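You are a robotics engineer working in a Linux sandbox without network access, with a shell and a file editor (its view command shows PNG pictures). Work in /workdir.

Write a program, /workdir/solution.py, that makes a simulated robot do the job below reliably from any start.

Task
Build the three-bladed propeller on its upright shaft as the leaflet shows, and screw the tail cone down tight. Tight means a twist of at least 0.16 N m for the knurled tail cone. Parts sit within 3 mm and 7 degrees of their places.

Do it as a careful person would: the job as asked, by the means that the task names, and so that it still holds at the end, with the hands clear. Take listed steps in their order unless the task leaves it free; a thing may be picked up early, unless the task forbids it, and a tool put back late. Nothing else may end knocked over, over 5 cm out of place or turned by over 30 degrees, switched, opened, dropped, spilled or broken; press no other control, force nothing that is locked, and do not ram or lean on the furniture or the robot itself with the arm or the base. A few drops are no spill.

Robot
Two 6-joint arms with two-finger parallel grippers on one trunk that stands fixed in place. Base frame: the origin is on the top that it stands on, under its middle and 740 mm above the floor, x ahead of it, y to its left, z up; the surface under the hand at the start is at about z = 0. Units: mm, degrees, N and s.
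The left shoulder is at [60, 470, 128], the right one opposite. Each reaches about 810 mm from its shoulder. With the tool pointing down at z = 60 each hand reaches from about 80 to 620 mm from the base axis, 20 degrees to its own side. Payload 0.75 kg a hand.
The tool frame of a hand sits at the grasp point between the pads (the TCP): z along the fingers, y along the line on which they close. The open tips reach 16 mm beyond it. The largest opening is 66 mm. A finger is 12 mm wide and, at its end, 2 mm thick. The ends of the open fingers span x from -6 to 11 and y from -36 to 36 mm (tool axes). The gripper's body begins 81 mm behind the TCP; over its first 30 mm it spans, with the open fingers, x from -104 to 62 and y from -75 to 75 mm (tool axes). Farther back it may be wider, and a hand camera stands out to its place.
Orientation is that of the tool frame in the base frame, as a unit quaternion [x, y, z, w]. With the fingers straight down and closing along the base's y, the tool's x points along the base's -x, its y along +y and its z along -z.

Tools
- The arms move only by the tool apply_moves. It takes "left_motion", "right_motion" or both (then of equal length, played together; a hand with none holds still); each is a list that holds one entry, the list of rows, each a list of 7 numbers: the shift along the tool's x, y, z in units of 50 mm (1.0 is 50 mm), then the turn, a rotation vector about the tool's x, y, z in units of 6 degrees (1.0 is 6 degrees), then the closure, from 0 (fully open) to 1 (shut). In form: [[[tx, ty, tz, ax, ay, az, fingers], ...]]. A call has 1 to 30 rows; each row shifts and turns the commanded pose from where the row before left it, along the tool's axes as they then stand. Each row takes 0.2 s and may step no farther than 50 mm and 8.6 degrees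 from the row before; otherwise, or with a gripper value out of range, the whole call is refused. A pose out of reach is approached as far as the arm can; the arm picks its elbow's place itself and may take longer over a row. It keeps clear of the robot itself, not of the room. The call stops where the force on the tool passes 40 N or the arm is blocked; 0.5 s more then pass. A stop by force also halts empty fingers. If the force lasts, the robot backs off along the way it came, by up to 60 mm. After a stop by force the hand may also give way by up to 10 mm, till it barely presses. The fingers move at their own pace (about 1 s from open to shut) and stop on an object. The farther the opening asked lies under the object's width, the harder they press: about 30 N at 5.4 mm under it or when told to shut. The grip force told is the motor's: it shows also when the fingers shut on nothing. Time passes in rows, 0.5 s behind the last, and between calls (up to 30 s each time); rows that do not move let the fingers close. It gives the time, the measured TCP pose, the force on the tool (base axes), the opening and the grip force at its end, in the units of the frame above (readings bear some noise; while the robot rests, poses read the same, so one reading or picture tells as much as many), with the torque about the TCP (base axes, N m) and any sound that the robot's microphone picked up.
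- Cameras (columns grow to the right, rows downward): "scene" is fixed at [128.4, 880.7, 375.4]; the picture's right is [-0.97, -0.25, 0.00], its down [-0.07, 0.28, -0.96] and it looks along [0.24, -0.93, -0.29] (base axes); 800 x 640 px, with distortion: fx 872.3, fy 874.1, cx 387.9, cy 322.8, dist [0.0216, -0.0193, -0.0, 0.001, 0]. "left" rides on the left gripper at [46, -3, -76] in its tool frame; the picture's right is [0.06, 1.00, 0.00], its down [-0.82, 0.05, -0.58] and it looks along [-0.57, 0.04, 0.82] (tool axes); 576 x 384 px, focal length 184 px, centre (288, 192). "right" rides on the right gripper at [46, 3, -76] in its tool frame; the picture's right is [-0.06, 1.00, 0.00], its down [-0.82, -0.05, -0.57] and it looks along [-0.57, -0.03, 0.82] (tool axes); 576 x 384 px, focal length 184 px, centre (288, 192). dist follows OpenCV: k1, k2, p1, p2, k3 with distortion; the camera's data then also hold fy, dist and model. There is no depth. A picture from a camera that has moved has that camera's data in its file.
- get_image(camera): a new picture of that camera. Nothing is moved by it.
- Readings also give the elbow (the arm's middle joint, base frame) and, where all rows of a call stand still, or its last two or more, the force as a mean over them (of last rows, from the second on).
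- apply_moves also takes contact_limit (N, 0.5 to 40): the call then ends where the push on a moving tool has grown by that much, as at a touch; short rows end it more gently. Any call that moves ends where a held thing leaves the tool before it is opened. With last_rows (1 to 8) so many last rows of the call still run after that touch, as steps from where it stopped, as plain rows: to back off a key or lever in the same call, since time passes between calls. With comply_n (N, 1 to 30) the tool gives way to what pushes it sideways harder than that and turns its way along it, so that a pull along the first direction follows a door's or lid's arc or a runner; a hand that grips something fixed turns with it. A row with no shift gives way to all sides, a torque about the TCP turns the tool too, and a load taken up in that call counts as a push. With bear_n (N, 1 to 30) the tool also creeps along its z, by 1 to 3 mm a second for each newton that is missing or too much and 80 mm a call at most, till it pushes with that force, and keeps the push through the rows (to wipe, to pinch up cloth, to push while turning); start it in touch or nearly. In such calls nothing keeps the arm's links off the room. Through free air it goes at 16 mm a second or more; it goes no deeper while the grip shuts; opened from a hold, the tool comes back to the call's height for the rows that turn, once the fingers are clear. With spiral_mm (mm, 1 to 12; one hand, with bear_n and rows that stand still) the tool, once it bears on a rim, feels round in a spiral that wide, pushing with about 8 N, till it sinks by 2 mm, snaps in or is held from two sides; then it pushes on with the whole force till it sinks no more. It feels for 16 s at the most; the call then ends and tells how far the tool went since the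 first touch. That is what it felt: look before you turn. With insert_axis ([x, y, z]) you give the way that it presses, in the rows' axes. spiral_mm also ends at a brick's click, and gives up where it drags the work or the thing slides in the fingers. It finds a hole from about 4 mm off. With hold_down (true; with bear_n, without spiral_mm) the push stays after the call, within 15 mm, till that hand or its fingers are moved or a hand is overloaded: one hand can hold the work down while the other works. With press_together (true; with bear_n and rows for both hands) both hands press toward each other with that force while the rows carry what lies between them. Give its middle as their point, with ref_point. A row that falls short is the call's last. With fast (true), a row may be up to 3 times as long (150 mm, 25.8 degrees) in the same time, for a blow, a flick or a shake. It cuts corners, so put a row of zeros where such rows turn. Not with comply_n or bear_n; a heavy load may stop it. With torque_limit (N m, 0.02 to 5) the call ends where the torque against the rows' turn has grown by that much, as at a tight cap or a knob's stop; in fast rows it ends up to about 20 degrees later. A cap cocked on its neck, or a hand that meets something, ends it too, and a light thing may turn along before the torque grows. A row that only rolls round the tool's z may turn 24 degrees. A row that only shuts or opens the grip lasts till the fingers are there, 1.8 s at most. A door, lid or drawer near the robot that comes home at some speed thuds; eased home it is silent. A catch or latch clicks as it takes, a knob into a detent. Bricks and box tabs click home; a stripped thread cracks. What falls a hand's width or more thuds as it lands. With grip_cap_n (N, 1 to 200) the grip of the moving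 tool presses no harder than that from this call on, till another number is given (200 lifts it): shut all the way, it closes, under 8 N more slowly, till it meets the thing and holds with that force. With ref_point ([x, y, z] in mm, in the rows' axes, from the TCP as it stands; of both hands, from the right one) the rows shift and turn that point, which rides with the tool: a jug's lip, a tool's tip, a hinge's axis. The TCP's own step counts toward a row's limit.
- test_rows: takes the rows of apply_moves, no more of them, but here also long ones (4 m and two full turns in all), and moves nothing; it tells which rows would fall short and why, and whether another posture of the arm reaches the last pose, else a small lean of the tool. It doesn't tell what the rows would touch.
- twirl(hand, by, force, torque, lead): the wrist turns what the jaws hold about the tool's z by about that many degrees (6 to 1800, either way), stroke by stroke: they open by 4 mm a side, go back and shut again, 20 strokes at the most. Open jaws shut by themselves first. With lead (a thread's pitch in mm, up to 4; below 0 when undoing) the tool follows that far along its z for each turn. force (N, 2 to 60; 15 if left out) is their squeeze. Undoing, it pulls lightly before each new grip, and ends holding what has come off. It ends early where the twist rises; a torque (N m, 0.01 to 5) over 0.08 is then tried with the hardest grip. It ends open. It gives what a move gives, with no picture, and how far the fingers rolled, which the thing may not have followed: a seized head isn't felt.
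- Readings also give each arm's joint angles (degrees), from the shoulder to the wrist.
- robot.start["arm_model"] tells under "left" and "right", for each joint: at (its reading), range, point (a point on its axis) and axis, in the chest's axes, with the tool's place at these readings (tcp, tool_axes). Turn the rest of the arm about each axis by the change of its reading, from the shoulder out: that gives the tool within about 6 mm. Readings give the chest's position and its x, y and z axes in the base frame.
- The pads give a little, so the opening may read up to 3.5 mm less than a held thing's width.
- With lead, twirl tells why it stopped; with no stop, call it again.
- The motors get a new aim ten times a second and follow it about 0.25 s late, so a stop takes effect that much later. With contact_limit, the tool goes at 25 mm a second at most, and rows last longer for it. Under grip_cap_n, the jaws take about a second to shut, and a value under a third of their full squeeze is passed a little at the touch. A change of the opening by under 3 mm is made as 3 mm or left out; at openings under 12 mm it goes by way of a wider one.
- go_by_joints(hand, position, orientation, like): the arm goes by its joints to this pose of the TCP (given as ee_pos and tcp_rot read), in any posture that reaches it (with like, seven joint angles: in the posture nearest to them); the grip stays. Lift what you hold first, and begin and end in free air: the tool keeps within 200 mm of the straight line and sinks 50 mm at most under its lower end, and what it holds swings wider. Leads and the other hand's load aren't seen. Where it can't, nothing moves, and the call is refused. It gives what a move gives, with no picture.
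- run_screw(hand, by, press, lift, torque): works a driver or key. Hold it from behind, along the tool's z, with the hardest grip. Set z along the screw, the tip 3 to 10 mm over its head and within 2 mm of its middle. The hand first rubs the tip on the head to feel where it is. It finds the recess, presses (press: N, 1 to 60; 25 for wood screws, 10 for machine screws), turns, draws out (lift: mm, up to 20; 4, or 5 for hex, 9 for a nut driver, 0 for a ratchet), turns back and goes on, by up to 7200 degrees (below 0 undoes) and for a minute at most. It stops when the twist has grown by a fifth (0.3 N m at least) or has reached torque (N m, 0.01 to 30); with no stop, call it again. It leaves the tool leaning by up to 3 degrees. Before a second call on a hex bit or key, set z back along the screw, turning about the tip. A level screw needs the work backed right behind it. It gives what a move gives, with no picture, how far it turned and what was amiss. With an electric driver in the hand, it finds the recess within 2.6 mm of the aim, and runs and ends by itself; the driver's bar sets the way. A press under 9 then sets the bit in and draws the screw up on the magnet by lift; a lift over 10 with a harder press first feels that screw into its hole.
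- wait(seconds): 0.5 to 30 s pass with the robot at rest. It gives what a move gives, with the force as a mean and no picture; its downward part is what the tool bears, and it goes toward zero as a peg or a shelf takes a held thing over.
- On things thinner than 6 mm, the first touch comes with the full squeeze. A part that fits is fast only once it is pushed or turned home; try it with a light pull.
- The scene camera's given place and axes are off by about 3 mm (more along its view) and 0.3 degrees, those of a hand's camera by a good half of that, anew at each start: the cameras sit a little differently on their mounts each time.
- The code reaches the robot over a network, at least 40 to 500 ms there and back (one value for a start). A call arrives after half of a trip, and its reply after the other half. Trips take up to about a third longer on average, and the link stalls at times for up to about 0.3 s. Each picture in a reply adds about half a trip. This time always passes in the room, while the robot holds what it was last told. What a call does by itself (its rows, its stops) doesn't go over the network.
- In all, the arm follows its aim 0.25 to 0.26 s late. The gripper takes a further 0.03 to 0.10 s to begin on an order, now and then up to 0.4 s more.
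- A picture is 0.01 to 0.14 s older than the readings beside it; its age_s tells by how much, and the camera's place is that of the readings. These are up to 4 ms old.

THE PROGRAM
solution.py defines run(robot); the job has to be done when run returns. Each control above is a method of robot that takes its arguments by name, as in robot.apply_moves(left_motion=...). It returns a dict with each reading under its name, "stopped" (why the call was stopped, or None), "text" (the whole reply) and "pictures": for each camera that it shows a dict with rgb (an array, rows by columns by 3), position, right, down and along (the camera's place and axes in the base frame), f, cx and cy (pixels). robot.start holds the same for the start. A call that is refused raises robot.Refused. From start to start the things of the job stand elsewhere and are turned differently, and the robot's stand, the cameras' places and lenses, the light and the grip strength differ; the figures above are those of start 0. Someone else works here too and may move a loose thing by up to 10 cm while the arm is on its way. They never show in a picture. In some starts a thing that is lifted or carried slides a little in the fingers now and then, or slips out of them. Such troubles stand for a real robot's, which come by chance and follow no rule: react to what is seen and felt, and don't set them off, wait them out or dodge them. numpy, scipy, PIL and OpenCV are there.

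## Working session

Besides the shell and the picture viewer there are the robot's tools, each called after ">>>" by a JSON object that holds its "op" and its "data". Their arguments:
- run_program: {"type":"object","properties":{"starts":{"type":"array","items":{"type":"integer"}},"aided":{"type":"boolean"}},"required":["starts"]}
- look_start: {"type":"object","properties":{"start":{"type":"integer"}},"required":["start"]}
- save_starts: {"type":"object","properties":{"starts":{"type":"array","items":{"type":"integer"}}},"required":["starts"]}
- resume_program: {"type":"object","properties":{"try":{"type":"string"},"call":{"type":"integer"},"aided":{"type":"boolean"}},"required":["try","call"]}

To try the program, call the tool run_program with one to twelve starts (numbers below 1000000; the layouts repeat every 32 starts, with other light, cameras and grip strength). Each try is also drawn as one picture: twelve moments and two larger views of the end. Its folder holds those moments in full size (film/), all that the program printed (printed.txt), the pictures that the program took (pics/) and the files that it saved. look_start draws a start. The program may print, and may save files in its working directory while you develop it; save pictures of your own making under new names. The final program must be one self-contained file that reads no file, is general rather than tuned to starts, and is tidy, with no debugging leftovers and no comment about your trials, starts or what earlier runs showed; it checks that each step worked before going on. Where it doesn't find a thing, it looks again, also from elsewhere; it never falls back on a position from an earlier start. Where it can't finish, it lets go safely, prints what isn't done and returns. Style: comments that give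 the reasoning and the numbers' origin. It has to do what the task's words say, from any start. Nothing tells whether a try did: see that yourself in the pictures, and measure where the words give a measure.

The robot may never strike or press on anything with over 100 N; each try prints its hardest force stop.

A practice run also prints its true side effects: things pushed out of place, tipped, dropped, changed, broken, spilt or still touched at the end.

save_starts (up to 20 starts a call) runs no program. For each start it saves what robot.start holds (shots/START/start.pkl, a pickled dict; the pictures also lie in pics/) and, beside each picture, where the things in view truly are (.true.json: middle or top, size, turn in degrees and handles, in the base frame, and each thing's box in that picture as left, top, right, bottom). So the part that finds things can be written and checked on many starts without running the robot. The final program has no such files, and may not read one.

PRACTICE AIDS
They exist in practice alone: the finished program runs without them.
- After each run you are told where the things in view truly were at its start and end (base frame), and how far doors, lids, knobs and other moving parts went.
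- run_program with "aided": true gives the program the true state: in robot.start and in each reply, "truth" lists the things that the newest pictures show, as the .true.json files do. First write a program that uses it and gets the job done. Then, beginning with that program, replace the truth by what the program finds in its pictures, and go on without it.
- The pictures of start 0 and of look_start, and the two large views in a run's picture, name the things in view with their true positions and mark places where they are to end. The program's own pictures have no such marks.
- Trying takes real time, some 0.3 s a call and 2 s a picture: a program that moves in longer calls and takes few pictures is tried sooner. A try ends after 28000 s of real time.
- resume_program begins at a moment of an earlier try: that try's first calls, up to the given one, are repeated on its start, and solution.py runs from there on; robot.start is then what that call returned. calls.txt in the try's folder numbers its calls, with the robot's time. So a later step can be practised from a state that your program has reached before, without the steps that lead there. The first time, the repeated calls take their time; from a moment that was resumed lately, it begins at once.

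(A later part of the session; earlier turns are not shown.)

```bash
        arm.gain = np.exp((.17, 0, -.3) - np.median(np.log(wood / wood[:, 1:2]), 0))

    def survey(self, number):
        """Finds the loose parts anew, from other places for each number."""
        offset = OTHER_SURVEYS[number % len(OTHER_SURVEYS)]
        arms = sorted(self.arms, key=lambda arm: abs(arm.read[1, 3]))  # the nearer one first
        self.take_stock([view for arm in arms for view in self.sweep(arm, self.look, offset)])

    def spots(self, views, colour):
        """Places where several square centimetres have a part's colour, largest first."""
        found = []
        for view in views:
            mask = np.uint8(view.colour(colour) > .5) & view.free
            if colour == 'brass':  # sheen would cut a blade in two
                mask = cv2.morphologyEx(mask, cv2.MORPH_CLOSE, np.ones((9, 9), np.uint8))
            mask = cv2.morphologyEx(mask, cv2.MORPH_OPEN, np.ones((4, 4), np.uint8))
            _, _, stats, centres = cv2.connectedComponentsWithStats(mask)
            for pixels, centre in zip(stats[1:, cv2.CC_STAT_AREA], centres[1:]):
                spot = view.on_level(centre, self.bench.ground(view.on_level(centre, 20)) + 12)
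                area = pixels * (view.depth(spot) / view.focal) ** 2
                on_robot = length((ROBOT_POINTS - spot)[:, :2]).min() < 20 or spot[0] < 50
                if (100 < area < 6000 and length(spot - view.eye) < 420 and not on_robot
                        and self.bench.before_leaflet(spot) > 0):
                    found.append((area, spot))
        spots = []
        for _, spot in sorted(found, key=lambda f: -f[0]):
            if all(length(spot - other) > 25 for other in spots):
                spots.append(spot)
        return spots

    def take_stock(self, views):
        """Tells the loose parts apart and shares the places out among them."""
        before, parts = self.bench.parts, self.bench.stack
        wanted = [k for k in STOCK if sum(p.kind == k for p in parts) < STOCK[k]]
        for view in views:
            view.cover(STEELWORK.solids, self.bench.board)
            for part in parts:
                view.cover(part.shape.solids, part.pose, 3)
        guesses = []
        for colour in dict.fromkeys(COLOURS[kind] for kind in wanted):
            for spot in self.spots(views, colour)[:10]:
                around = spot + box((-25, 0, 25), (-25, 0, 25), (0,))
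                near = sorted((v for v in views if v.shows(around).sum() > 3),
                              key=lambda v: length(spot - v.eye) / v.shows(around).mean() ** 2)
                for kind in wanted:
                    if near and COLOURS[kind] == colour:
                        score, pose = recognise(near[:3], kind, spot, self.bench.let_down)
                        guess = Part(kind, pose, score)
                        guess.score -= .2 * sum(k == kind and length(at - guess.middle) < 25
                                                for k, at in self.disproved)
                        guesses.append(guess)
        for guess in sorted(guesses, key=lambda g: -g.score):
            if (sum(p.kind == guess.kind for p in parts) < STOCK[guess.kind]
                    and guess.score > CONVINCING[guess.kind] - .2
                    and all(length(p.middle - guess.middle) > 26 for p in parts)):
                guess.mishaps = [mishap for p in before for mishap in p.mishaps
                                 if p.kind == guess.kind and length(p.middle - guess.middle) < 25]
                parts.append(guess)
        self.bench.parts = parts

    def look(self, arm):
        """A picture that also corrects the hand's pose."""
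        view = arm.view(arm.picture())
        free, tool = view.free, view.pose @ invert(arm.mount)
        for part in self.bench.parts:
            if part.in_hand is None or part is arm.load:
                view.cover(part.shape.solids,
                           part.pose if part.in_hand is None else tool @ part.in_hand, 3)
        arm.locate(view, self.bench.landmarks(view))
        view.free = free
        self.bench.cover_leaflet(view)
        return view

    def rate_lookouts(self, arm, poses):
        room = self.bench.room(poses, arm.half, self.bench.obstacles())
        return self.bench.strain(arm.side, arm.joints_at(poses)) + tightness(room - 12)

    def look_around(self, arm, pose, count=1):
        """Views from the pose and from count places beside it. Those tell depth, and the
        lower ones look in at 40 degrees, from where the hub's teeth show."""
        offsets = ((75, 0, 5), (0, 100, -5), (0, -100, -5), (0, 70, -40), (0, -70, -40))
        asides = np.array([pose @ shift(*offset) for offset in offsets])
        costs = self.rate_lookouts(arm, asides) + (0, 0, 0, 5, 5)
        views = []
        for place in [asides[i] for i in costs.argsort()[:count] if costs[i] < np.inf] + [pose]:
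            self.go(arm, place)
            views.insert(0, self.look(arm))
        return views

    def look_at(self, point, count):
        """Close views of a point, by whichever arm gets there with the most ease."""
        ways = list(itertools.product(range(0, 360, 30), (0, 20, 40), (55, 90, 140)))
        poses = np.array([shift(*point) @ turn(2, heading) @ turn(1, -lean) @ DOWN
                          @ shift(z=-distance) for heading, lean, distance in ways])
        costs = np.array([self.rate_lookouts(arm, poses) for arm in self.arms])
        costs += [lean / 30 + distance / 25 for _, lean, distance in ways]
        if not np.isfinite(costs.min()):
            raise Trouble('a part lies where no hand gets near it')
        which, way = np.unravel_index(costs.argmin(), costs.shape)
        self.make_way(self.arms[which])
        self.arms[which].grip(WIDEST)
        return self.look_around(self.arms[which], poses[way], count)

    def sight(self, part, views):
        """Measures anew how a loose part lies."""
        kind = part.kind
        pose, share = refine(views, kind, part.pose, spread(2, 2, 2, 6, 6, 6))
        score, pose = max([(merit(views, kind, pose, share, self.bench.let_down), pose),
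                           recognise(views, kind, part.middle, self.bench.let_down)],
                          key=lambda result: result[0])
        if score < CONVINCING[kind]:
            self.disproved.append((kind, part.middle))
            raise Trouble(f'the {kind} is not where it was')
        if kind == 'cone' and angle_between(pose[:3, 2], UP) < 10:
            # From above it barely shows, so it helps to know that it stands flat.
            pose, _ = refine(views, kind, self.bench.let_down(kind, shift(*pose[:3, 3])),
                             spread(2, 2, .3, .3, .3, .1))
        part.pose, part.score = pose, score

    def gauge(self, arm):
        """Measures how the held part sits in the fingers, where it may slide and pivot."""
        part, view = arm.load, self.look(arm)
        if arm.half < GRIPS[part.kind].half - 3:
            raise Trouble(f'the {part.kind} has slipped')
        pose, view.pose = view.pose, arm.mount
        blockers = [(STEELWORK, arm.mount @ invert(pose) @ self.bench.board)]
        part.in_hand, part.score = find_in_hand(view, part.kind, part.in_hand,
                                                GRIPS[part.kind].point, blockers)
        view.pose = pose
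        return view


E
cat > src/f_work.py <<'E'
# ------------------------------------------------------------ taking and leaving parts

class Handler(Scout):
    """Picks parts up and sets them down."""

    def pick(self, planner, plan):
        """Takes a loose part, in the way that is best after a closer look."""
        arm, part, kind = plan.arm, plan.part, plan.part.kind
        self.make_way(arm)
        arm.grip(WIDEST)
        views = self.look_around(arm, plan.pose @ plan.grip @ shift(z=-BACK_OFF),
                                 3 if kind in ('toothed half', 'cone') else 1)
        self.sight(part, views)
        plan = planner.pick([arm])
        if not np.isfinite(plan.cost):
            return False  # as it truly lies, it is one for the other arm
        part.pose = plan.pose
        part.mishaps.append((arm, plan.grip, 2))  # till the part is seen to come along
        arm.grip(GRIPS[kind].half + SPARE)
        self.go(arm, part.pose @ plan.grip @ shift(z=-24))
        for close in (False, True, True):
            views.insert(0, self.look(arm))
            part.pose, _ = refine(views, kind, part.pose, spread(1, 1, .5, 1, 1, 2),
                                  (2, 1.3, 1, .7))
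            pose, share = refine(views[:1], kind, part.pose, spread(.5, .5, .5, 1, 1, 1),
                                 (1.5, 1, .7))
            if merit(views[:1], kind, pose, share, self.bench.let_down) < CONVINCING[kind] - .1:
                raise Trouble(f'the {kind} has moved')
            goal = part.pose @ plan.grip
            miss = carry(invert(goal) @ arm.pose, (0, 0, TIP)) - (0, 0, TIP)
            if (abs(miss) < (1.3, 2, 1.3)).all():
                break
            if not close:
                arm.line(goal @ shift(z=-1.5), 5)
            arm.settle(goal, across=1, height=1, rounds=5)
        self.take_hold(arm, part)
        arm.line(shift(z=30) @ arm.pose, 6)
        self.gauge(arm)
        part.mishaps.clear()
        return True

    @staticmethod
    def take_hold(arm, part):
        """Shuts the fingers, which centres the part between them."""
        ways, held = GRIPS[part.kind], invert(arm.pose) @ part.pose
        arm.grip(0)
        if abs(arm.half - ways.half) > 2.5:
            raise Trouble(f'the fingers missed the {part.kind}')
        part.in_hand, arm.load = shift(y=-carry(held, ways.point)[1]) @ held, part

    @staticmethod
    def let_go(arm, spare=SPARE):
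        part = arm.load
        arm.ease()
        part.pose = arm.pose @ part.in_hand
        part.in_hand = arm.load = None
        arm.grip(GRIPS[part.kind].half + spare)

    def rise(self, arm):
        """Goes straight up till the hand and its load are over all that stands near."""
        low = carry(arm.pose, [(0, 0, TIP)])
        if arm.load is not None:
            low = np.vstack([low, carry(arm.pose @ arm.load.in_hand, arm.load.shape.hull)])
        points = self.bench.obstacles()
        top = points[length((points - low[0])[:, :2]) < 70, 2].max(initial=BLOCK_TOP)
        # The arm ends up to 10 mm short when it lifts.
        lift = min(top, 160) + 20 - low[:, 2].min()
        if lift > 5:
            arm.line(shift(z=lift) @ arm.pose, 6)

    def set_down(self, arm, rest):
        """Lowers the held part till it touches, and leaves it there."""
        part = arm.load
        for rise in (35, 0):
            costs, places = rate_rest(self.bench, arm, part, rest, invert(part.in_hand)[None])
            if not np.isfinite(costs[0]):
                raise Trouble(f'no way to set the {part.kind} down')
            goal = self.bench.let_down(part.kind, places[0]) @ invert(part.in_hand)
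            if rise:
                self.go(arm, shift(z=rise) @ goal)
                self.gauge(arm)
        self.release_at(arm, goal)
        part.pose = shift(*(part.middle - carry(rest, part.shape.middle)) * (1, 1, 0)) @ rest

    def release_at(self, arm, goal):
        arm.line(shift(z=4) @ goal, 6)
        arm.line(shift(z=-2) @ goal, 2, free=False)
        self.let_go(arm)
        arm.grip(WIDEST)
        arm.line(arm.pose @ shift(z=-BACK_OFF))

    def put_aside(self, arm):
        """Sets the held part down at a free spot, however askew it hangs in the fingers."""
        part = arm.load
        hands = np.array([turn(2, heading) @ turn(1, lean) @ DOWN
                          for heading in range(0, 360, 30) for lean in range(-60, 61, 20)])
        rests = np.array(resting_places(self.bench, part, hands @ part.in_hand))
        goals = rests @ invert(part.in_hand)
        # The fingertips may reach lower than the part does.
        goals[:, 2, 3] += np.maximum(3 - self.bench.headroom(goals, WIDEST), 0)
        costs = (self.rate_lookouts(arm, shift(z=35) @ goals) + (goals - rests @ invert(part.in_hand))[:, 2, 3] / 3
                 + self.bench.strain(arm.side, arm.joints_at(goals))
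                 + angle_between(rests[:, :3, 2], UP) / 15)
        self.go(arm, shift(z=35) @ goals[costs.argmin()])
        self.release_at(arm, goals[costs.argmin()])

    def withdraw(self, arm):
        """Frees a hand from a step that failed."""
        part = arm.load
        arm.ease()
        if part is not None and (part.fitted or arm.half < 1.5):
            part.in_hand = arm.load = None
        if arm.load is None:
            arm.grip(max(arm.half, WIDEST * (1 - arm.closure)) + SPARE * (arm.closure == 1))
        self.rise(arm)
        if arm.load is not None:
            self.put_aside(arm)


E
cat > src/g_build.py <<'E'
# -------------------------------------------------------------------------- assembling

SEAT_HEIGHTS = {'bearing': 38, 'washer': 66, 'dowelled half': 70, 'vane': 84.8,
                'toothed half': 82, 'cone': 103}
MOUTHS = {'vane': -6.8, 'toothed half': 10}  # where a bore begins, if not at the origin
DOWEL_TOP = 89.4
HUB = ('dowelled half', 'vane', 'toothed half')
HEADING = -90  # the leaflet's view from above has one blade along the board, to the right
ON_STACK = .5  # the share of a part's edges that show when it is on the stack
STROKE = 150  # the wrist rolls this far to either side
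PITCH = 1.25  # of the cone's thread
TWIST = .22  # N m: the 0.16 asked, and a third more for what rubs


def entry(kind):
    """How high over its seat a part is when its bore meets the shaft's or dowel's end."""
    top = DOWEL_TOP if kind == 'vane' else SHAFT_TOP
    return top - SEAT_HEIGHTS[kind] - MOUTHS.get(kind, 0)


def heading_of(pose):
    return np.arctan2(pose[1, 0], pose[0, 0]) / DEG


def within_third(angle):
    """The hub looks the same after a third of a turn."""
    return (angle + 60) % 120 - 60


class Builder(Handler):
    """Puts the parts on the shaft and checks how they sit."""

    def __init__(self, robot):
        super().__init__(robot)
        self.heading = HEADING  # of the hub, which turns freely till the cone is tight

    def about_shaft(self, angle):
        return self.bench.board @ turn(2, angle) @ invert(self.bench.board)

    def seats(self, kind, taken=None):
        """The poses in which the next part of this kind may go on the shaft."""
        seat = self.bench.board @ shift(z=SEAT_HEIGHTS[kind]) @ turn(2, self.heading)
        if kind != 'vane':
            return [seat]
        taken = [p for p in self.bench.stack if p.kind == kind] if taken is None else taken
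        return [s for s in seat @ THIRDS @ shift(DOWEL_CIRCLE)
                if all(length((s - p.pose)[:2, 3]) > 10 for p in taken)]

    def follow_hub(self, views, spins=(0,)):
        """Measures how far the hub has turned, trying from each of the spins; returns that."""
        hub = [p for p in self.bench.stack if p.kind in HUB and p.in_hand is None]
        if not hub:
            return 0
        held = [(arm.load.shape, arm.pose @ arm.load.in_hand) for arm in self.arms if arm.load]
        about = carry(self.bench.board, (0, 0, SEAT_HEIGHTS['vane']))

        def fitted(spin, views, blurs, hiding):
            shapes = [(p.shape, self.about_shaft(spin) @ p.pose) for p in hub]
            targets = [Target(view, *own, None, held + [s for s in shapes if hiding and s is not own])
                       for view in views for own in shapes]
            step, share, _ = fit(targets, about, spread(.3, .3, .5, .3, .3, 3), blurs)
            return share, spin + step[5]

        spin = max(fitted(spin, views[:1], (4, 2.5, 1.5), False) for spin in spins)[1]
        spin = fitted(spin, views, (2, 1.3, 1), True)[1]
        self.heading += spin
        for part in hub:
            part.pose = self.about_shaft(spin) @ part.pose
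        return spin

    def find_on_stack(self, views, kind, seat):
        """The share of edges and the pose of the best fit of a part at or over this seat."""
        others = [(STEELWORK, self.bench.board)] + [
            (p.shape, p.pose) for p in self.bench.stack if p.kind != kind]

        def fitted(height, spin):
            return refine(views, kind, shift(z=height) @ seat @ turn(2, spin),
                          spread(.4, .4, 2, 3, 3, 5), (2.5, 1.5, 1, .7), others)[::-1]

        share, pose = fitted(0, 0)
        if share < .75:
            share, pose = max((fitted(h, 0) for h in np.arange(0, entry(kind), 4)),
                              key=lambda result: result[0])
        if 'half' in kind and share < .75:
            share, pose = max((fitted(gap(seat, pose)[2], spin) for spin in range(-60, 60, 10)),
                              key=lambda result: result[0])
        return share, pose

    def check_stack(self, views, kind):
        """Lists the parts of this kind that are truly on the stack, and whether they are home."""
        self.follow_hub(views, range(-60, 60, 6))
        self.bench.parts = [p for p in self.bench.parts if not (p.fitted and p.kind == kind)]
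        for seat in self.seats(kind):
            share, pose = self.find_on_stack(views, kind, seat)
            if share > ON_STACK:
                part = Part(kind, pose, share)
                part.fitted = True
                # A third inside the 3 mm and 7 degrees that are allowed.
                part.home = (gap(seat, pose)[2] < 2 and angle_between(pose[:3, 2], UP) < 5
                             and kind != 'cone')
                if kind == 'dowelled half':
                    self.heading = heading_of(pose)
                if kind == 'toothed half':
                    part.home &= abs(within_third(self.heading - HEADING)) < 3.5
                self.bench.parts.append(part)

    def choose_seat(self, arm):
        part = arm.load
        costs, places = rate_seats(self.bench, arm, part, self.seats(part.kind),
                                   invert(part.in_hand)[None])
        if not np.isfinite(costs[0]):
            raise Trouble(f'the {part.kind} sits too much askew in the fingers')
        return places[0]

    @staticmethod
    def miss(arm, seat):
        """The step from the seat to the held part, at the mouth of its bore."""
        return gap(seat, arm.pose @ arm.load.in_hand, (0, 0, MOUTHS.get(arm.load.kind, 0)))

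    def line_up(self, arm, seat, height):
        """Holds the part this high over its seat; returns the seat as it now stands."""
        part = arm.load
        mouth = (0, 0, MOUTHS.get(part.kind, 0))
        for _ in range(4):
            arm.settle(shift(z=height) @ seat @ invert(part.in_hand),
                       carry(part.in_hand, mouth), height=2)
            view = self.gauge(arm)
            if part.kind in HUB:
                seat = self.about_shaft(self.follow_hub([view])) @ seat
            miss = self.miss(arm, seat)
            if length(miss[:2]) < .8 and length(miss[3:5]) < 2.5:
                break
        return seat

    def start_on(self, arm):
        """Gets the held part's bore over the end of the shaft or dowel; returns its seat."""
        part = arm.load
        seat, top = self.choose_seat(arm), entry(part.kind)
        self.go(arm, shift(z=SHAFT_TOP + 20 - seat[2, 3]) @ seat @ invert(part.in_hand))
        self.gauge(arm)
        # The cone slips on by only 4 mm before its thread begins.
        entered = top - (2 if part.kind == 'cone' else 4)
        for attempt in range(4):
            seat = self.choose_seat(arm)
            arm.line(shift(z=top + 8) @ seat @ invert(part.in_hand), 5)
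            seat = self.line_up(arm, seat, top + 5.5)
            for _ in range(6):
                arm.sink(.5)
                if self.miss(arm, seat)[2] < entered - 1:
                    break
            if attempt and self.miss(arm, seat)[2] > entered:
                arm.feel_for_hole()
            self.gauge(arm)
            miss = self.miss(arm, seat)
            if miss[2] < entered and length(miss[:2]) < 2.2:
                part.fitted, part.pose = True, seat
                return seat
            arm.ease()
            arm.line(shift(z=top + 12 - miss[2]) @ arm.pose, 4)
        raise Trouble(f'the {part.kind} does not go on')

    def mesh_teeth(self, arm, seat):
        """Lowers the toothed half till its teeth, 10 mm long, are between the roots. The
        hub would turn along under it, so it is lifted to try a little to either side."""
        part = arm.load
        for offset in (0, 1.5, -1.5, 3, -3, 4.5, -4.5, 6.5, -6.5):
            arm.line(shift(z=13) @ seat @ turn(2, offset) @ invert(part.in_hand), 3, free=False)
            seat = self.about_shaft(self.follow_hub([self.gauge(arm)])) @ seat
            arm.line(shift(z=2) @ seat @ turn(2, offset) @ invert(part.in_hand), 3, free=False)
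            if self.miss(arm, seat)[2] < 6.5:
                return seat @ turn(2, offset)
        return seat

    def push_home(self, arm, seat):
        """Slides the held part down to its seat. One that binds on the way does so because
        the fingers cock it; it slips the last bit when they open."""
        part = arm.load
        if part.kind == 'toothed half' and self.miss(arm, seat)[2] > 6.5:
            seat = self.mesh_teeth(arm, seat)
        for _ in range(3):
            arm.line(shift(z=-3) @ seat @ invert(part.in_hand), 3, free=False)
            view = self.gauge(arm)
            if self.miss(arm, seat)[2] < 2:
                break
            arm.ease()
        if part.kind == 'toothed half' and self.miss(arm, seat)[2] < 5:
            for _ in range(3):  # the teeth now carry the whole hub round
                self.follow_hub([view], (0, -6, 6, -12, 12))
                error = within_third(HEADING - self.heading)
                if abs(error) < 1.5:
                    break
                arm.line(self.about_shaft(error) @ arm.pose, free=False)
                view = self.gauge(arm)
        self.let_go(arm, 3.5 if part.kind == 'toothed half' else SPARE)

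    def retake(self, part):
        """Brings an open hand round a part on the stack; returns the arm and the seat."""
        kind, ways = part.kind, GRIPS[part.kind]
        costs, places = zip(*(rate_seats(self.bench, arm, part, [part.pose]) for arm in self.arms))
        costs = np.array(costs) + ways.costs
        which, grip = np.unravel_index(costs.argmin(), costs.shape)
        if not np.isfinite(costs.min()):
            raise Trouble(f'no way to get at the {kind} on the shaft')
        arm, part.pose = self.arms[which], places[which][grip]
        goal = part.pose @ ways.poses[grip]
        self.make_way(arm)
        arm.grip(ways.half + (3.5 if kind == 'toothed half' else SPARE))
        for pose in (shift(z=SHAFT_TOP + 55 - goal[2, 3]) @ goal, shift(z=20) @ goal, goal):
            arm.line(pose, 5) if pose[2, 3] < SHAFT_TOP + 54 else self.go(arm, pose)
            self.look(arm)
        arm.settle(goal, across=1, height=1, rounds=5)
        seats = np.concatenate([s @ ways.symmetries for s in self.seats(kind, ())])
        return arm, min(seats, key=lambda seat: length(gap(seat, part.pose)))

    def find_cone(self, arm, part):
        """The height of the cone over its seat, seen from the open hand around it."""
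        seat = self.seats('cone')[0]
        view = self.look(arm)
        part.pose, part.score = refine([view], 'cone', shift(z=gap(seat, part.pose)[2]) @ seat,
                                       spread(.3, .3, 3, .5, .5, .1))
        if part.score < .35:
            raise Trouble('the cone is not on the shaft')
        return gap(seat, part.pose)[2]

    def screw(self, arm, part):
        """Turns the cone down, stroke by stroke, till a fresh grip can't turn it any more."""
        half, seat = GRIPS['cone'].half, self.seats('cone')[0]

        def around(height):
            """Upright round the knurled band, the fingertips 3 mm over its lower edge."""
            return (self.bench.board @ shift(z=SEAT_HEIGHTS['cone'] + height + 3 + TIP)
                    @ turn(2, heading_of(arm.pose @ DOWN)) @ DOWN)

        arm.settle(around(gap(seat, part.pose)[2]), across=1.5)
        stopped, binds = False, 0
        for stroke in range(24):  # eight would do
            arm.roll(-STROKE)
            height = self.find_cone(arm, part)
            arm.settle(around(height), across=.9, height=1.2, rounds=4)
            self.take_hold(arm, part)
            if height > entry('cone') - 6:  # a light push, till the thread has caught
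                arm.sink(min(.8 + .3 * stroke, 2))
            start = arm.joints[5]
            stopped = arm.roll(STROKE, 3 if stopped else 10, torque_limit=TWIST)
            turned = arm.joints[5] - start
            stuck = stopped and turned < 15
            if stuck and height > 3:  # the thread is crossed: back out a little
                binds += 1
                arm.roll(-STROKE - 15, 5)
            self.let_go(arm, 5)
            part.pose = shift(z=height - PITCH * turned / 360) @ seat
            if stuck and height <= 3:
                part.home = True
                return
            if binds > 3:
                break
        raise Trouble('the cone does not come down')

    def advance(self, kind):
        """Takes one step toward having another part of this kind home."""
        part = next((p for p in self.bench.stack if p.kind == kind and not p.home), None)
        if part is not None:
            arm, seat = self.retake(part)
            if kind != 'cone':
                self.take_hold(arm, part)
        else:
            arm = self.fetch(kind)
            if arm is None:
                return
            part, seat = arm.load, self.start_on(arm)
            if kind == 'cone':
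                self.let_go(arm, 5)
        count = len(self.bench.stack)
        if kind == 'cone':
            self.screw(arm, part)
        else:
            self.push_home(arm, seat)
            part.pose = seat
        self.rise(arm)
        arm.grip(WIDEST)
        views = self.look_around(arm, arm.pose)
        if kind == 'cone':
            self.follow_hub(views, (0, -6, 6))
        else:
            self.check_stack(views, kind)
        if len(self.bench.stack) < count:
            raise Trouble(f'a {kind} has come off the stack')

    def fetch(self, kind):
        """Picks up a loose part. Returns the arm if that can seat it; if not, the part is
        set down in a better place or attitude."""
        planners = [Planner(self.bench, self.arms, part, self.seats(kind))
                    for part in self.bench.parts if part.kind == kind and not part.fitted]
        if not planners:
            raise Trouble(f'no {kind} is to be seen')
        plan, planner = min(((p.pick(self.arms), p) for p in planners), key=lambda p: p[0].cost)
        if not np.isfinite(plan.cost):  # from afar it may only have looked that way
            self.sight(plan.part, self.look_at(plan.part.middle, 3))
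            plan = planner.pick(self.arms)
        if not np.isfinite(plan.cost):
            raise Trouble(f'no way to take the {kind}')
        if not self.pick(planner, plan):
            return None
        rest = planner.rest(plan.arm)
        if rest is None:
            return plan.arm
        self.set_down(plan.arm, rest)
        return None

    def recover(self, kind, number):
        """Frees the hands after a step has failed, and finds out how things stand."""
        for arm in self.arms:
            self.withdraw(arm)
        self.check_stack(self.look_at(carry(self.bench.board, (0, 0, SHAFT_TOP - 10)), 2), kind)
        if sum(p.kind == kind for p in self.bench.stack) < STOCK[kind]:
            self.survey(number)

    def remaining(self):
        return [kind for kind, count in STOCK.items()
                if sum(p.kind == kind and p.home for p in self.bench.parts) < count]

    def build(self):
        """Works through the leaflet. A part gets ten tries, setting it down included."""
        self.first_survey()
        tries, surveys = dict.fromkeys(STOCK, 0), dict.fromkeys(STOCK, 0)
        troubled = False
        while self.remaining():
            kind = self.remaining()[0]
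            tries[kind] += 1
            if tries[kind] > 12 + 2 * STOCK[kind]:
                raise Trouble(f'too many tries for the {kind}')
            try:
                if troubled:
                    surveys[kind] += 1
                    self.recover(kind, surveys[kind] - 1)
                    troubled = False
                if kind in self.remaining():
                    self.advance(kind)
            except Trouble as trouble:
                print('Starting over on a part:', trouble)
                troubled = True

    def stand_clear(self):
        for arm in self.arms:
            try:
                self.withdraw(arm)
                self.park(arm)
            except Trouble as trouble:
                print(f'The {arm.side} hand is not clear:', trouble)


def run(robot):
    builder = Builder(robot)
    try:
        builder.build()
        print('The propeller is built and its tail cone is tight.')
    except Trouble as trouble:
        print(f'Given up: {trouble}. Not done:', ', '.join(builder.remaining()))
    builder.stand_clear()
E
python3 - <<'E'
def sub(path, old, new, cnt=1):
    s=open(path).read()
    assert old in s,(path,old)
    open(path,'w').write(s.replace(old,new,cnt))
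sub('/workdir/src/d_bench.py','''    def strain(self, side, joints):''','''    def room(self, poses, half, points):
        return np.minimum(self.headroom(poses, half),
                          [self.elbowroom(pose, half, points) for pose in poses])

    def strain(self, side, joints):''')
E
tail -c 200 src/d_plan.py; tail -c 100 src/c_arm.py
```

```text
and np.isfinite(seating):
            return None
        if not np.isfinite(costs.min()):
            raise Trouble(f'no way to set the {self.part.kind} down')
        return rests[costs.argmin()]


ise)
        self.play = gap(view.read, true) - self.drift.error(view.joints)
        return True
```

>>> {"op": "run_program", "data": {"starts": [0,1,4,7,24,29]}}

```text
start 0: the program ran to its end; ended at 814 s after 544 calls; force stops 0; side effects: none; picture: runs/022_start0/film.png
truly, at the start (base frame, mm): flanged stern bearing middle [229.0, 179.0, 26.0], turned 163.0 degrees; red thrust washer middle [270.0, 280.0, 22.0], turned -90.0 degrees; dowelled hub half middle [429.0, 113.0, 23.0], turned 1.0 degrees; propeller vane middle [163.0, -8.0, 6.0], turned -92.0 degrees; propeller vane middle [345.0, -100.0, 18.0], turned -172.0 degrees; propeller vane middle [463.0, -75.0, 17.0], turned 67.0 degrees; toothed hub half middle [360.0, 290.0, 22.0], turned -90.0 degrees; knurled tail cone middle [460.0, 302.0, 26.0], turned 39.0 degrees; blue shaft block middle [320.0, 75.0, 64.0], turned -90.0 degrees; propeller board middle [345.0, 75.0, 18.0], turned -90.0 degrees; propeller leaflet middle [620.0, 134.0, 133.0], turned -92.0 degrees; yellow duster middle [329.0, 556.0, 13.0], its own corners [[216.0, 480.0, 1.0], [433.0, 486.0, 1.0], [429.0, 641.0, 1.0], [228.0, 640.0, 1.0]],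 40% lying open
truly, at the end (base frame, mm): flanged stern bearing middle [321.0, 75.0, 52.0], turned -14.0 degrees; red thrust washer middle [320.0, 75.0, 68.0], turned -60.0 degrees; dowelled hub half middle [320.0, 75.0, 81.0], turned 18.0 degrees; propeller vane middle [285.0, 105.0, 83.0], turned 140.0 degrees; propeller vane middle [345.0, -101.0, 18.0], turned -172.0 degrees; propeller vane middle [463.0, -75.0, 17.0], turned 67.0 degrees; toothed hub half middle [360.0, 290.0, 22.0], turned -90.0 degrees; knurled tail cone middle [460.0, 301.0, 26.0], turned 39.0 degrees; propeller leaflet middle [620.0, 134.0, 133.0], turned -92.0 degrees; blue shaft block middle [320.0, 75.0, 64.0], turned -90.0 degrees; propeller board middle [345.0, 75.0, 18.0], turned -90.0 degrees
GIVEN UP too many tries for the vane ['vane', 'toothed half', 'cone']

start 1: the program ran to its end; ended at 1860 s after 979 calls; force stops 0; side effects: none; picture: runs/022_start1/film.png
truly, at the start (base frame, mm): flanged stern bearing middle [183.0, 269.0, 14.0], turned 92.0 degrees; red thrust washer middle [270.0, 230.0, 22.0], turned -90.0 degrees; dowelled hub half middle [396.0, 205.0, 23.0], turned 49.0 degrees; propeller vane middle [206.0, -154.0, 10.0], turned 76.0 degrees; propeller vane middle [343.0, -147.0, 30.0], turned -90.0 degrees; propeller vane middle [448.0, -151.0, 18.0], turned -90.0 degrees; toothed hub half middle [433.0, 110.0, 22.0], turned -109.0 degrees; knurled tail cone middle [458.0, -52.0, 26.0], turned 83.0 degrees; blue shaft block middle [320.0, 25.0, 64.0], turned -90.0 degrees; propeller board middle [345.0, 25.0, 18.0], turned -90.0 degrees; yellow duster middle [328.0, 506.0, 13.0], its own corners [[216.0, 430.0, 1.0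], [433.0, 436.0, 1.0], [429.0, 591.0, 1.0], [228.0, 590.0, 1.0]], 40% lying open; propeller leaflet middle [612.0, -19.0, 133.0], turned -90.0 degrees
truly, at the end (base frame, mm): flanged stern bearing middle [320.0, 25.0, 52.0], turned -66.0 degrees; dowelled hub half middle [320.0, 25.0, 81.0], turned -89.0 degrees; propeller vane middle [360.0, 50.0, 84.0], turned 33.0 degrees; propeller vane middle [320.0, -22.0, 84.0], turned -91.0 degrees; propeller vane middle [448.0, -151.0, 18.0], turned -90.0 degrees; toothed hub half middle [433.0, 110.0, 22.0], turned -109.0 degrees; knurled tail cone middle [458.0, -51.0, 26.0], turned 83.0 degrees; yellow duster middle [328.0, 506.0, 13.0], its own corners [[216.0, 430.0, 1.0], [433.0, 436.0, 1.0], [429.0, 591.0, 1.0], [228.0, 590.0, 1.0]], 40% lying open; red tape gun middle [344.0, 779.0, 29.0], turned 10.0 degrees; propeller leaflet middle [612.0, -19.0, 133.0], turned -90.0 degrees; blue shaft block middle [320.0, 25.0, 64.0], turned -90.0 degrees; propeller board middle [345.0, 25.0, 18.0], turned -90.0 degrees
Starting over on a part: the dowelled half is not where it was
Starting over on a part: no way to take the vane
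Starting over on a part: no way to take the vane
Starting over on a part: no way to take the vane
Starting over on a part: no way to take the vane
Starting over on a part: no way to take the vane
Starting over on a part: no way to take the vane
Starting over on a part: no way to take the vane
Starting over on a part: no way to take the vane
Starting over on a part: no way to take the vane
Starting over on a part: no way to take the vane
Starting over on a part: no way to take the vane
Starting over on a part: no way to take the vane
Starting over on a part: no way to take the vane
Starting over on a part: no way to take the vane
Starting over on a part: no way to take the vane
Starting over on a part: no way to take the vane
GIVEN UP too many tries for the vane ['vane', 'toothed half', 'cone']

start 4: the program ran to its end; ended at 1839 s after 1132 calls; force stops 0; side effects: none; picture: runs/022_start4/film.png
truly, at the start (base frame, mm): flanged stern bearing middle [258.0, 209.0, 20.0], turned -8.0 degrees; red thrust washer middle [220.0, 130.0, 22.0], turned -90.0 degrees; dowelled hub half middle [435.0, -79.0, 18.0], turned -107.0 degrees; propeller vane middle [131.0, -184.0, 6.0], turned -25.0 degrees; propeller vane middle [151.0, 111.0, 13.0], turned 173.0 degrees; propeller vane middle [373.0, -247.0, 30.0], turned -90.0 degrees; toothed hub half middle [392.0, 91.0, 22.0], turned 12.0 degrees; knurled tail cone middle [369.0, -161.0, 26.0], turned 125.0 degrees; blue shaft block middle [270.0, -75.0, 64.0], turned -90.0 degrees; propeller board middle [295.0, -75.0, 18.0], turned -90.0 degrees; yellow duster middle [278.0, 406.0, 13.0], its own corners [[166.0, 330.0, 1.0], [383.0, 336.0, 1.0], [379.0, 491.0, 1.0], [178.0, 490.0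, 1.0]], 40% lying open; propeller leaflet middle [578.0, -105.0, 133.0], turned -90.0 degrees
truly, at the end (base frame, mm): flanged stern bearing middle [272.0, -74.0, 52.0], turned -171.0 degrees; dowelled hub half middle [272.0, -74.0, 81.0], turned 131.0 degrees; propeller vane middle [256.0, -118.0, 84.0], turned -110.0 degrees; propeller vane middle [318.0, -64.0, 84.0], turned 13.0 degrees; propeller vane middle [240.0, -39.0, 84.0], turned 134.0 degrees; toothed hub half middle [272.0, -74.0, 93.0], turned 131.0 degrees; knurled tail cone middle [191.0, 28.0, 31.0], turned -174.0 degrees; yellow duster middle [278.0, 406.0, 13.0], its own corners [[166.0, 330.0, 1.0], [383.0, 336.0, 1.0], [379.0, 491.0, 1.0], [178.0, 490.0, 1.0]], 40% lying open; propeller leaflet middle [578.0, -105.0, 133.0], turned -90.0 degrees; red tape gun middle [294.0, 679.0, 29.0], turned 10.0 degrees; propeller board middle [296.0, -75.0, 18.0], turned -90.0 degrees; blue shaft block middle [272.0, -73.0, 64.0], turned -92.0 degrees
Starting over on a part: the fingers missed the cone
Starting over on a part: the fingers missed the cone
Starting over on a part: the fingers missed the cone
Starting over on a part: the fingers missed the cone
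Starting over on a part: the fingers missed the cone
Starting over on a part: the fingers missed the cone
Starting over on a part: the fingers missed the cone
Starting over on a part: the fingers missed the cone
Starting over on a part: the fingers missed the cone
Starting over on a part: the fingers missed the cone
Starting over on a part: the fingers missed the cone
GIVEN UP too many tries for the cone ['cone']

start 7: the program ran to its end; ended at 936 s after 507 calls; force stops 0; side effects: none; picture: runs/022_start7/film.png
truly, at the start (base frame, mm): flanged stern bearing middle [349.0, 305.0, 26.0], turned -47.0 degrees; red thrust washer middle [270.0, 280.0, 22.0], turned -90.0 degrees; dowelled hub half middle [420.0, 119.0, 23.0], turned -2.0 degrees; propeller vane middle [204.0, -167.0, 13.0], turned -140.0 degrees; propeller vane middle [345.0, -118.0, 18.0], turned 75.0 degrees; propeller vane middle [347.0, -29.0, 18.0], turned -176.0 degrees; toothed hub half middle [485.0, 46.0, 18.0], turned -72.0 degrees; knurled tail cone middle [427.0, 256.0, 26.0], turned -65.0 degrees; blue shaft block middle [320.0, 75.0, 64.0], turned -90.0 degrees; propeller board middle [345.0, 75.0, 18.0], turned -90.0 degrees; propeller leaflet middle [630.0, 63.0, 133.0], turned -90.0 degrees; yellow duster middle [328.0, 556.0, 13.0], its own corners [[216.0, 480.0, 1.0], [433.0, 486.0, 1.0], [429.0, 641.0, 1.0], [228.0, 640.0, 1.0]], 40% lying open
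truly, at the end (base frame, mm): flanged stern bearing middle [321.0, 74.0, 52.0], turned -55.0 degrees; dowelled hub half middle [321.0, 74.0, 81.0], turned 31.0 degrees; propeller vane middle [361.0, 99.0, 85.0], turned 31.0 degrees; propeller vane middle [280.0, 97.0, 85.0], turned 151.0 degrees; propeller vane middle [322.0, 27.0, 85.0], turned -89.0 degrees; toothed hub half middle [321.0, 74.0, 92.0], turned -89.0 degrees; knurled tail cone middle [321.0, 74.0, 122.0], turned -46.0 degrees; yellow duster middle [328.0, 556.0, 13.0], its own corners [[216.0, 480.0, 1.0], [433.0, 486.0, 1.0], [429.0, 641.0, 1.0], [228.0, 640.0, 1.0]], 40% lying open; blue shaft block middle [321.0, 74.0, 64.0], turned -90.0 degrees; propeller board middle [345.0, 75.0, 18.0], turned -90.0 degrees; propeller leaflet middle [630.0, 63.0, 133.0], turned -90.0 degrees
BUILT

start 24: the program ran to its end; ended at 1696 s after 866 calls; force stops 0; side effects: none; picture: runs/022_start24/film.png
truly, at the start (base frame, mm): flanged stern bearing middle [276.0, 130.0, 26.0], turned 73.0 degrees; red thrust washer middle [270.0, 230.0, 22.0], turned -90.0 degrees; dowelled hub half middle [360.0, 155.0, 29.0], turned -90.0 degrees; propeller vane middle [250.0, -143.0, 18.0], turned -48.0 degrees; propeller vane middle [343.0, -147.0, 30.0], turned -90.0 degrees; propeller vane middle [415.0, 48.0, 18.0], turned 96.0 degrees; toothed hub half middle [437.0, 221.0, 22.0], turned -37.0 degrees; knurled tail cone middle [454.0, 137.0, 26.0], turned 165.0 degrees; blue shaft block middle [320.0, 25.0, 64.0], turned -90.0 degrees; propeller board middle [345.0, 25.0, 18.0], turned -90.0 degrees; propeller leaflet middle [616.0, 14.0, 133.0], turned -91.0 degrees; yellow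 duster middle [329.0, 506.0, 13.0], its own corners [[216.0, 430.0, 1.0], [433.0, 436.0, 1.0], [429.0, 591.0, 1.0], [228.0, 590.0, 1.0]], 40% lying open
truly, at the end (base frame, mm): flanged stern bearing middle [320.0, 24.0, 52.0], turned 134.0 degrees; red thrust washer middle [321.0, 24.0, 68.0], turned 148.0 degrees; dowelled hub half middle [327.0, 17.0, 117.0], turned -103.0 degrees; propeller vane middle [251.0, -143.0, 18.0], turned -48.0 degrees; propeller vane middle [343.0, -147.0, 30.0], turned -90.0 degrees; propeller vane middle [415.0, 47.0, 18.0], turned 96.0 degrees; toothed hub half middle [437.0, 221.0, 22.0], turned -37.0 degrees; knurled tail cone middle [454.0, 136.0, 26.0], turned 165.0 degrees; yellow duster middle [329.0, 506.0, 13.0], its own corners [[216.0, 430.0, 1.0], [433.0, 436.0, 1.0], [429.0, 591.0, 1.0], [228.0, 590.0, 1.0]], 40% lying open; red tape gun middle [344.0, 779.0, 29.0], turned 10.0 degrees; blue shaft block middle [321.0, 24.0, 64.0], turned -90.0 degrees; propeller leaflet middle [616.0, 14.0, 133.0], turned -91.0 degrees; propeller board middle [345.0, 25.0, 18.0], turned -90.0 degrees
Starting over on a part: the washer has slipped
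Starting over on a part: the dowelled half has slipped
Starting over on a part: no dowelled half is to be seen
Starting over on a part: no dowelled half is to be seen
Starting over on a part: no dowelled half is to be seen
Starting over on a part: no dowelled half is to be seen
Starting over on a part: no dowelled half is to be seen
Starting over on a part: no dowelled half is to be seen
Starting over on a part: no dowelled half is to be seen
Starting over on a part: no dowelled half is to be seen
Starting over on a part: no dowelled half is to be seen
Starting over on a part: no dowelled half is to be seen
Starting over on a part: no dowelled half is to be seen
Starting over on a part: no dowelled half is to be seen
Starting over on a part: no dowelled half is to be seen
GIVEN UP too many tries for the dowelled half ['dowelled half', 'vane', 'toothed half', 'cone']

start 29: the program ran to its end; ended at 1031 s after 631 calls; force stops 0; side effects: none; picture: runs/022_start29/film.png
truly, at the start (base frame, mm): flanged stern bearing middle [297.0, 127.0, 26.0], turned 116.0 degrees; red thrust washer middle [270.0, 180.0, 22.0], turned -90.0 degrees; dowelled hub half middle [360.0, 105.0, 29.0], turned -90.0 degrees; propeller vane middle [187.0, -137.0, 6.0], turned 91.0 degrees; propeller vane middle [345.0, -225.0, 18.0], turned -42.0 degrees; propeller vane middle [453.0, 15.0, 18.0], turned 120.0 degrees; toothed hub half middle [409.0, 202.0, 22.0], turned -68.0 degrees; knurled tail cone middle [429.0, -123.0, 26.0], turned -69.0 degrees; blue shaft block middle [320.0, -25.0, 64.0], turned -90.0 degrees; propeller board middle [345.0, -25.0, 18.0], turned -90.0 degrees; yellow duster middle [329.0, 456.0, 13.0], its own corners [[216.0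, 380.0, 1.0], [433.0, 386.0, 1.0], [429.0, 541.0, 1.0], [228.0, 540.0, 1.0]], 40% lying open; propeller leaflet middle [628.0, 6.0, 133.0], turned -91.0 degrees
truly, at the end (base frame, mm): flanged stern bearing middle [321.0, -25.0, 52.0], turned -39.0 degrees; red thrust washer middle [321.0, -25.0, 68.0], turned 113.0 degrees; dowelled hub half middle [321.0, -25.0, 81.0], turned 148.0 degrees; propeller vane middle [281.0, 0.0, 85.0], turned 148.0 degrees; propeller vane middle [362.0, -3.0, 85.0], turned 28.0 degrees; propeller vane middle [320.0, -72.0, 85.0], turned -91.0 degrees; toothed hub half middle [321.0, -25.0, 92.0], turned -92.0 degrees; knurled tail cone middle [321.0, -25.0, 122.0], turned -93.0 degrees; blue shaft block middle [321.0, -25.0, 64.0], turned -90.0 degrees; propeller board middle [346.0, -25.0, 18.0], turned -90.0 degrees
Starting over on a part: the dowelled half has slipped
BUILT
```

```bash
cd /workdir; for s in 0 1 4 7 24 29; do tail -1 runs/022_start$s/log.txt; done; grep -v "gauge\|CHECK" runs/022_start0/log.txt | cut -c1-130 | head -90
```

```text
[544 814s] wall 1185.7697067260742 robot 1102.232833623886 cpu 65.849568228
[979 1860s] wall 2621.5987269878387 robot 2315.909476995468 cpu 275.973317012
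[1132 1839s] wall 3171.976986169815 robot 2957.057005405426 cpu 188.3171127
[507 936s] wall 1539.89293384552 robot 1456.36678814888 cpu 62.271564704
[866 1696s] wall 2359.3996403217316 robot 1958.1375641822815 cpu 384.767089308
[631 1031s] wall 1727.279926776886 robot 1604.8280839920044 cpu 97.582763762
[26 0s] stock board [318.  76.] leaflet [  0.04 518.13]
[26 0s]     toothed half 1.20 [357.9 291.1  12.3] tilt 0.5 xhead 31.1 zhead 35
[26 0s]     washer 1.13 [267.9 281.1  20. ] tilt 0.2 xhead -29.6 zhead 70
[26 0s]     vane 1.11 [ 449.1 -101.4   21.4] tilt 14.3 xhead 67.1 zhead 123
[26 0s]     vane 1.08 [162.7  22.6  10. ] tilt 17.5 xhead -92.0 zhead -27
[26 0s]     bearing 1.07 [227.2 180.2  12.4] tilt 0.6 xhead 31.6 zhead -99
[26 0s]     vane 1.05 [372.4 -95.8  21.9] tilt 19.3 xhead -171.6 zhead -109
[26 0s]     dowelled half 1.01 [427.5 113.9  11.8] tilt 2.2 xhead 120.8 zhead 156
[26 0s]     cone 0.72 [439.9 301.3  31.1] tilt 104.7 xhead -172.5 zhead 5
[26 0s] === PLAN bearing left cost 0.0 at [227. 180.  12.] lean 1 grip 0
[31 0s] sight bearing 1.10 [226.9 180.1  12.8] tilt 0.9 xhead -1.2 zhead -79
[38 78s] grip left 0 -> 10.5 30.2
[40 78s] picked True lean 1 grip 2
[40 78s] start_on
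[49 78s] miss [ 0.7 -0.2 82.4 -1.   0.1  0.2]
[50 100s] miss [ 0.9 -0.5 81.6 -0.9 -0.1  0.2]
[51 102s] miss [ 0.1 -0.  77.2 -0.6  0.3  0.2]
[52 103s] miss [ 0.1  0.1 74.7 -0.5  0.3  0.1]
[53 104s] miss [-0.5  0.6 68.9  0.2  0.8  0.3]
[54 104s] miss [ 0.1  1.1 68.3  0.8  0.5  0.2]
[56 104s] miss [ 0.1 -0.5  1.4 -2.   0.7  0.4]
[64 104s] on_stack bearing 0.75 [ 0.3 -0.3  1.6 -1.6  0.3 -0. ]
[64 104s] stack [('bear', True)]
[64 104s] === PLAN washer left cost 0.3 at [268. 281.  20.] lean 0 grip 0
[68 104s] sight washer 1.15 [267.9 280.8  20.1] tilt 2.6 xhead 150.0 zhead 99
[76 140s] grip left 0 -> 15.2 30.6
[78 140s] picked True lean 3 grip 4
[78 140s] start_on
[84 140s] miss [ 1.6 -0.3 51.1 -5.9 -7.2 -0. ]
[92 166s] settle False [ 0.4 -0.2  0.1  3.6  2.7 -0. ]
[93 166s] miss [ 0.5  0.  52.7 -6.5 -6.3  0.1]
[101 179s] settle False [ 0.5 -0.4  1.   3.8  2.4 -0.1]
[102 179s] miss [-0.2  0.8 52.7 -5.9 -4.8  0.1]
[110 192s] settle False [ 0.3 -1.   0.   3.7  2.5 -0.2]
[111 192s] miss [ 0.3  1.4 53.7 -5.9 -5.   0.2]
[112 194s] miss [ 0.3  0.  51.4 -5.7 -5.   0.2]
[113 195s] miss [ 0.8 -1.1 49.7 -5.7 -4.9  0.3]
[114 196s] miss [ 0.5 -0.8 45.3 -5.4 -4.6  0.2]
[115 197s] miss [ 0.3 -0.5 40.5 -4.8 -4.3  0.2]
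[116 197s] miss [ 0.6  0.1 41.8 -4.2 -3.8  0.1]
[118 197s] miss [-0.3  0.3  3.4 -0.7 -0.6 -0.1]
[121 197s] miss [-0.2  0.2  2.5  2.   2.1 -0.1]
[124 197s] miss [ 0.1 -0.1  0.8  0.3  0.5  0. ]
[132 197s] on_stack washer 0.79 [-0.2 -0.1  0.6 -2.  -0.9 -0.2]
[132 197s] stack [('wash', True)]
[132 197s] === PLAN dowelled half left cost 1.1 at [428. 114.  12.] lean 2 grip 0
[136 197s] sight dowelled half 1.02 [427.2 114.1  12.7] tilt 0.9 xhead 1.0 zhead -164
[145 238s] grip left 0 -> 25.7 29.2
[147 238s] picked True lean 1 grip 1
[147 238s] start_on
[152 238s] miss [ 0.7  0.5 49.9  0.6 -0.1  0. ]
[157 238s] miss [ 0.1 -0.1 48.7  0.1  0.4  0.1]
[158 257s] miss [-0.5  0.3 48.6  0.3  0.3  0.1]
[159 258s] miss [-0.7  0.2 45.8  0.3  0.6  0.1]
[160 259s] miss [-1.2 -0.1 42.8  0.6  0.8  0.2]
[161 261s] miss [-0.4  0.3 38.7  1.   1.   0.2]
[162 261s] miss [-0.4  0.1 39.2  0.6  1.1 -0.2]
[164 261s] miss [ 0.6  0.1  0.6 -0.   0.3  0.2]
[172 261s] hub 0.7 -> -89.3
[172 261s] on_stack dowelled half 0.66 [ 0.3 -0.1  1.4 -0.6  0.1 -0.3]
[172 261s] stack [('dowe', True)]
[172 261s] === PLAN vane left cost 0.5 at [163.  23.  10.] lean 16 grip 10
[176 261s] sight vane 1.17 [162.5  22.9  10.4] tilt 18.3 xhead -92.0 zhead -27
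[186 306s] grip left 0 -> 7.7 30.2
[188 306s] picked True lean 17 grip 10
[188 306s] start_on
[195 306s] hub -1.0 -> -90.6
[195 306s] miss [-0.4  0.  17.7 -0.3  0.3  1.1]
[196 323s] miss [-0.5 -0.7 13.5  0.   0.4  1.1]
[197 324s] miss [-0.3 -0.5 11.3  0.3  0.6  1.1]
[198 325s] miss [-0.2 -0.3 10.1  0.4  0.6  1. ]
[199 326s] miss [-0.2  0.2  4.6  1.   1.   1.1]
[200 326s] miss [-0.   0.4  4.4  1.3  0.6  0.8]
[202 326s] miss [ 0.5 -0.7  1.2 -0.   0.3 -0.2]
[210 326s] hub -0.5 -> -91.1
[210 326s] on_stack vane 0.23 [ 0.1  0.2 -7.1 -6.  -0.6 -0. ]
[210 326s] on_stack vane 0.15 [-0.8  0.7  1.   0.9 -2.9 -1.8]
[210 326s] on_stack vane 0.72 [-0.4 -0.7  1.4 -3.8 -4.4 -0.2]
[210 326s] stack [('vane', False)]
[210 326s] RETAKE vane
[220 356s] grip left 0 -> 7.85 30.0
[222 356s] miss [ 0.2 -0.5  1.2 -1.2  0.4  0.1]
[230 356s] hub -0.2 -> -91.3
[230 356s] on_stack vane 0.22 [-0.4  0.4 -7.1 -6.3 -0.2  0.9]
[230 356s] on_stack vane 0.17 [-0.7  0.5 -8.3  3.2 -5.3 -1.3]
[230 356s] on_stack vane 0.71 [-0.  -0.1  1.7 -4.  -4.4  0.6]
[230 356s] stack [('vane', False)]
[230 356s] RETAKE vane
[239 382s] grip left 0 -> 7.85 30.1
[241 382s] miss [ 0.1 -0.2  0.7 -1.2  1.8  0.1]
```

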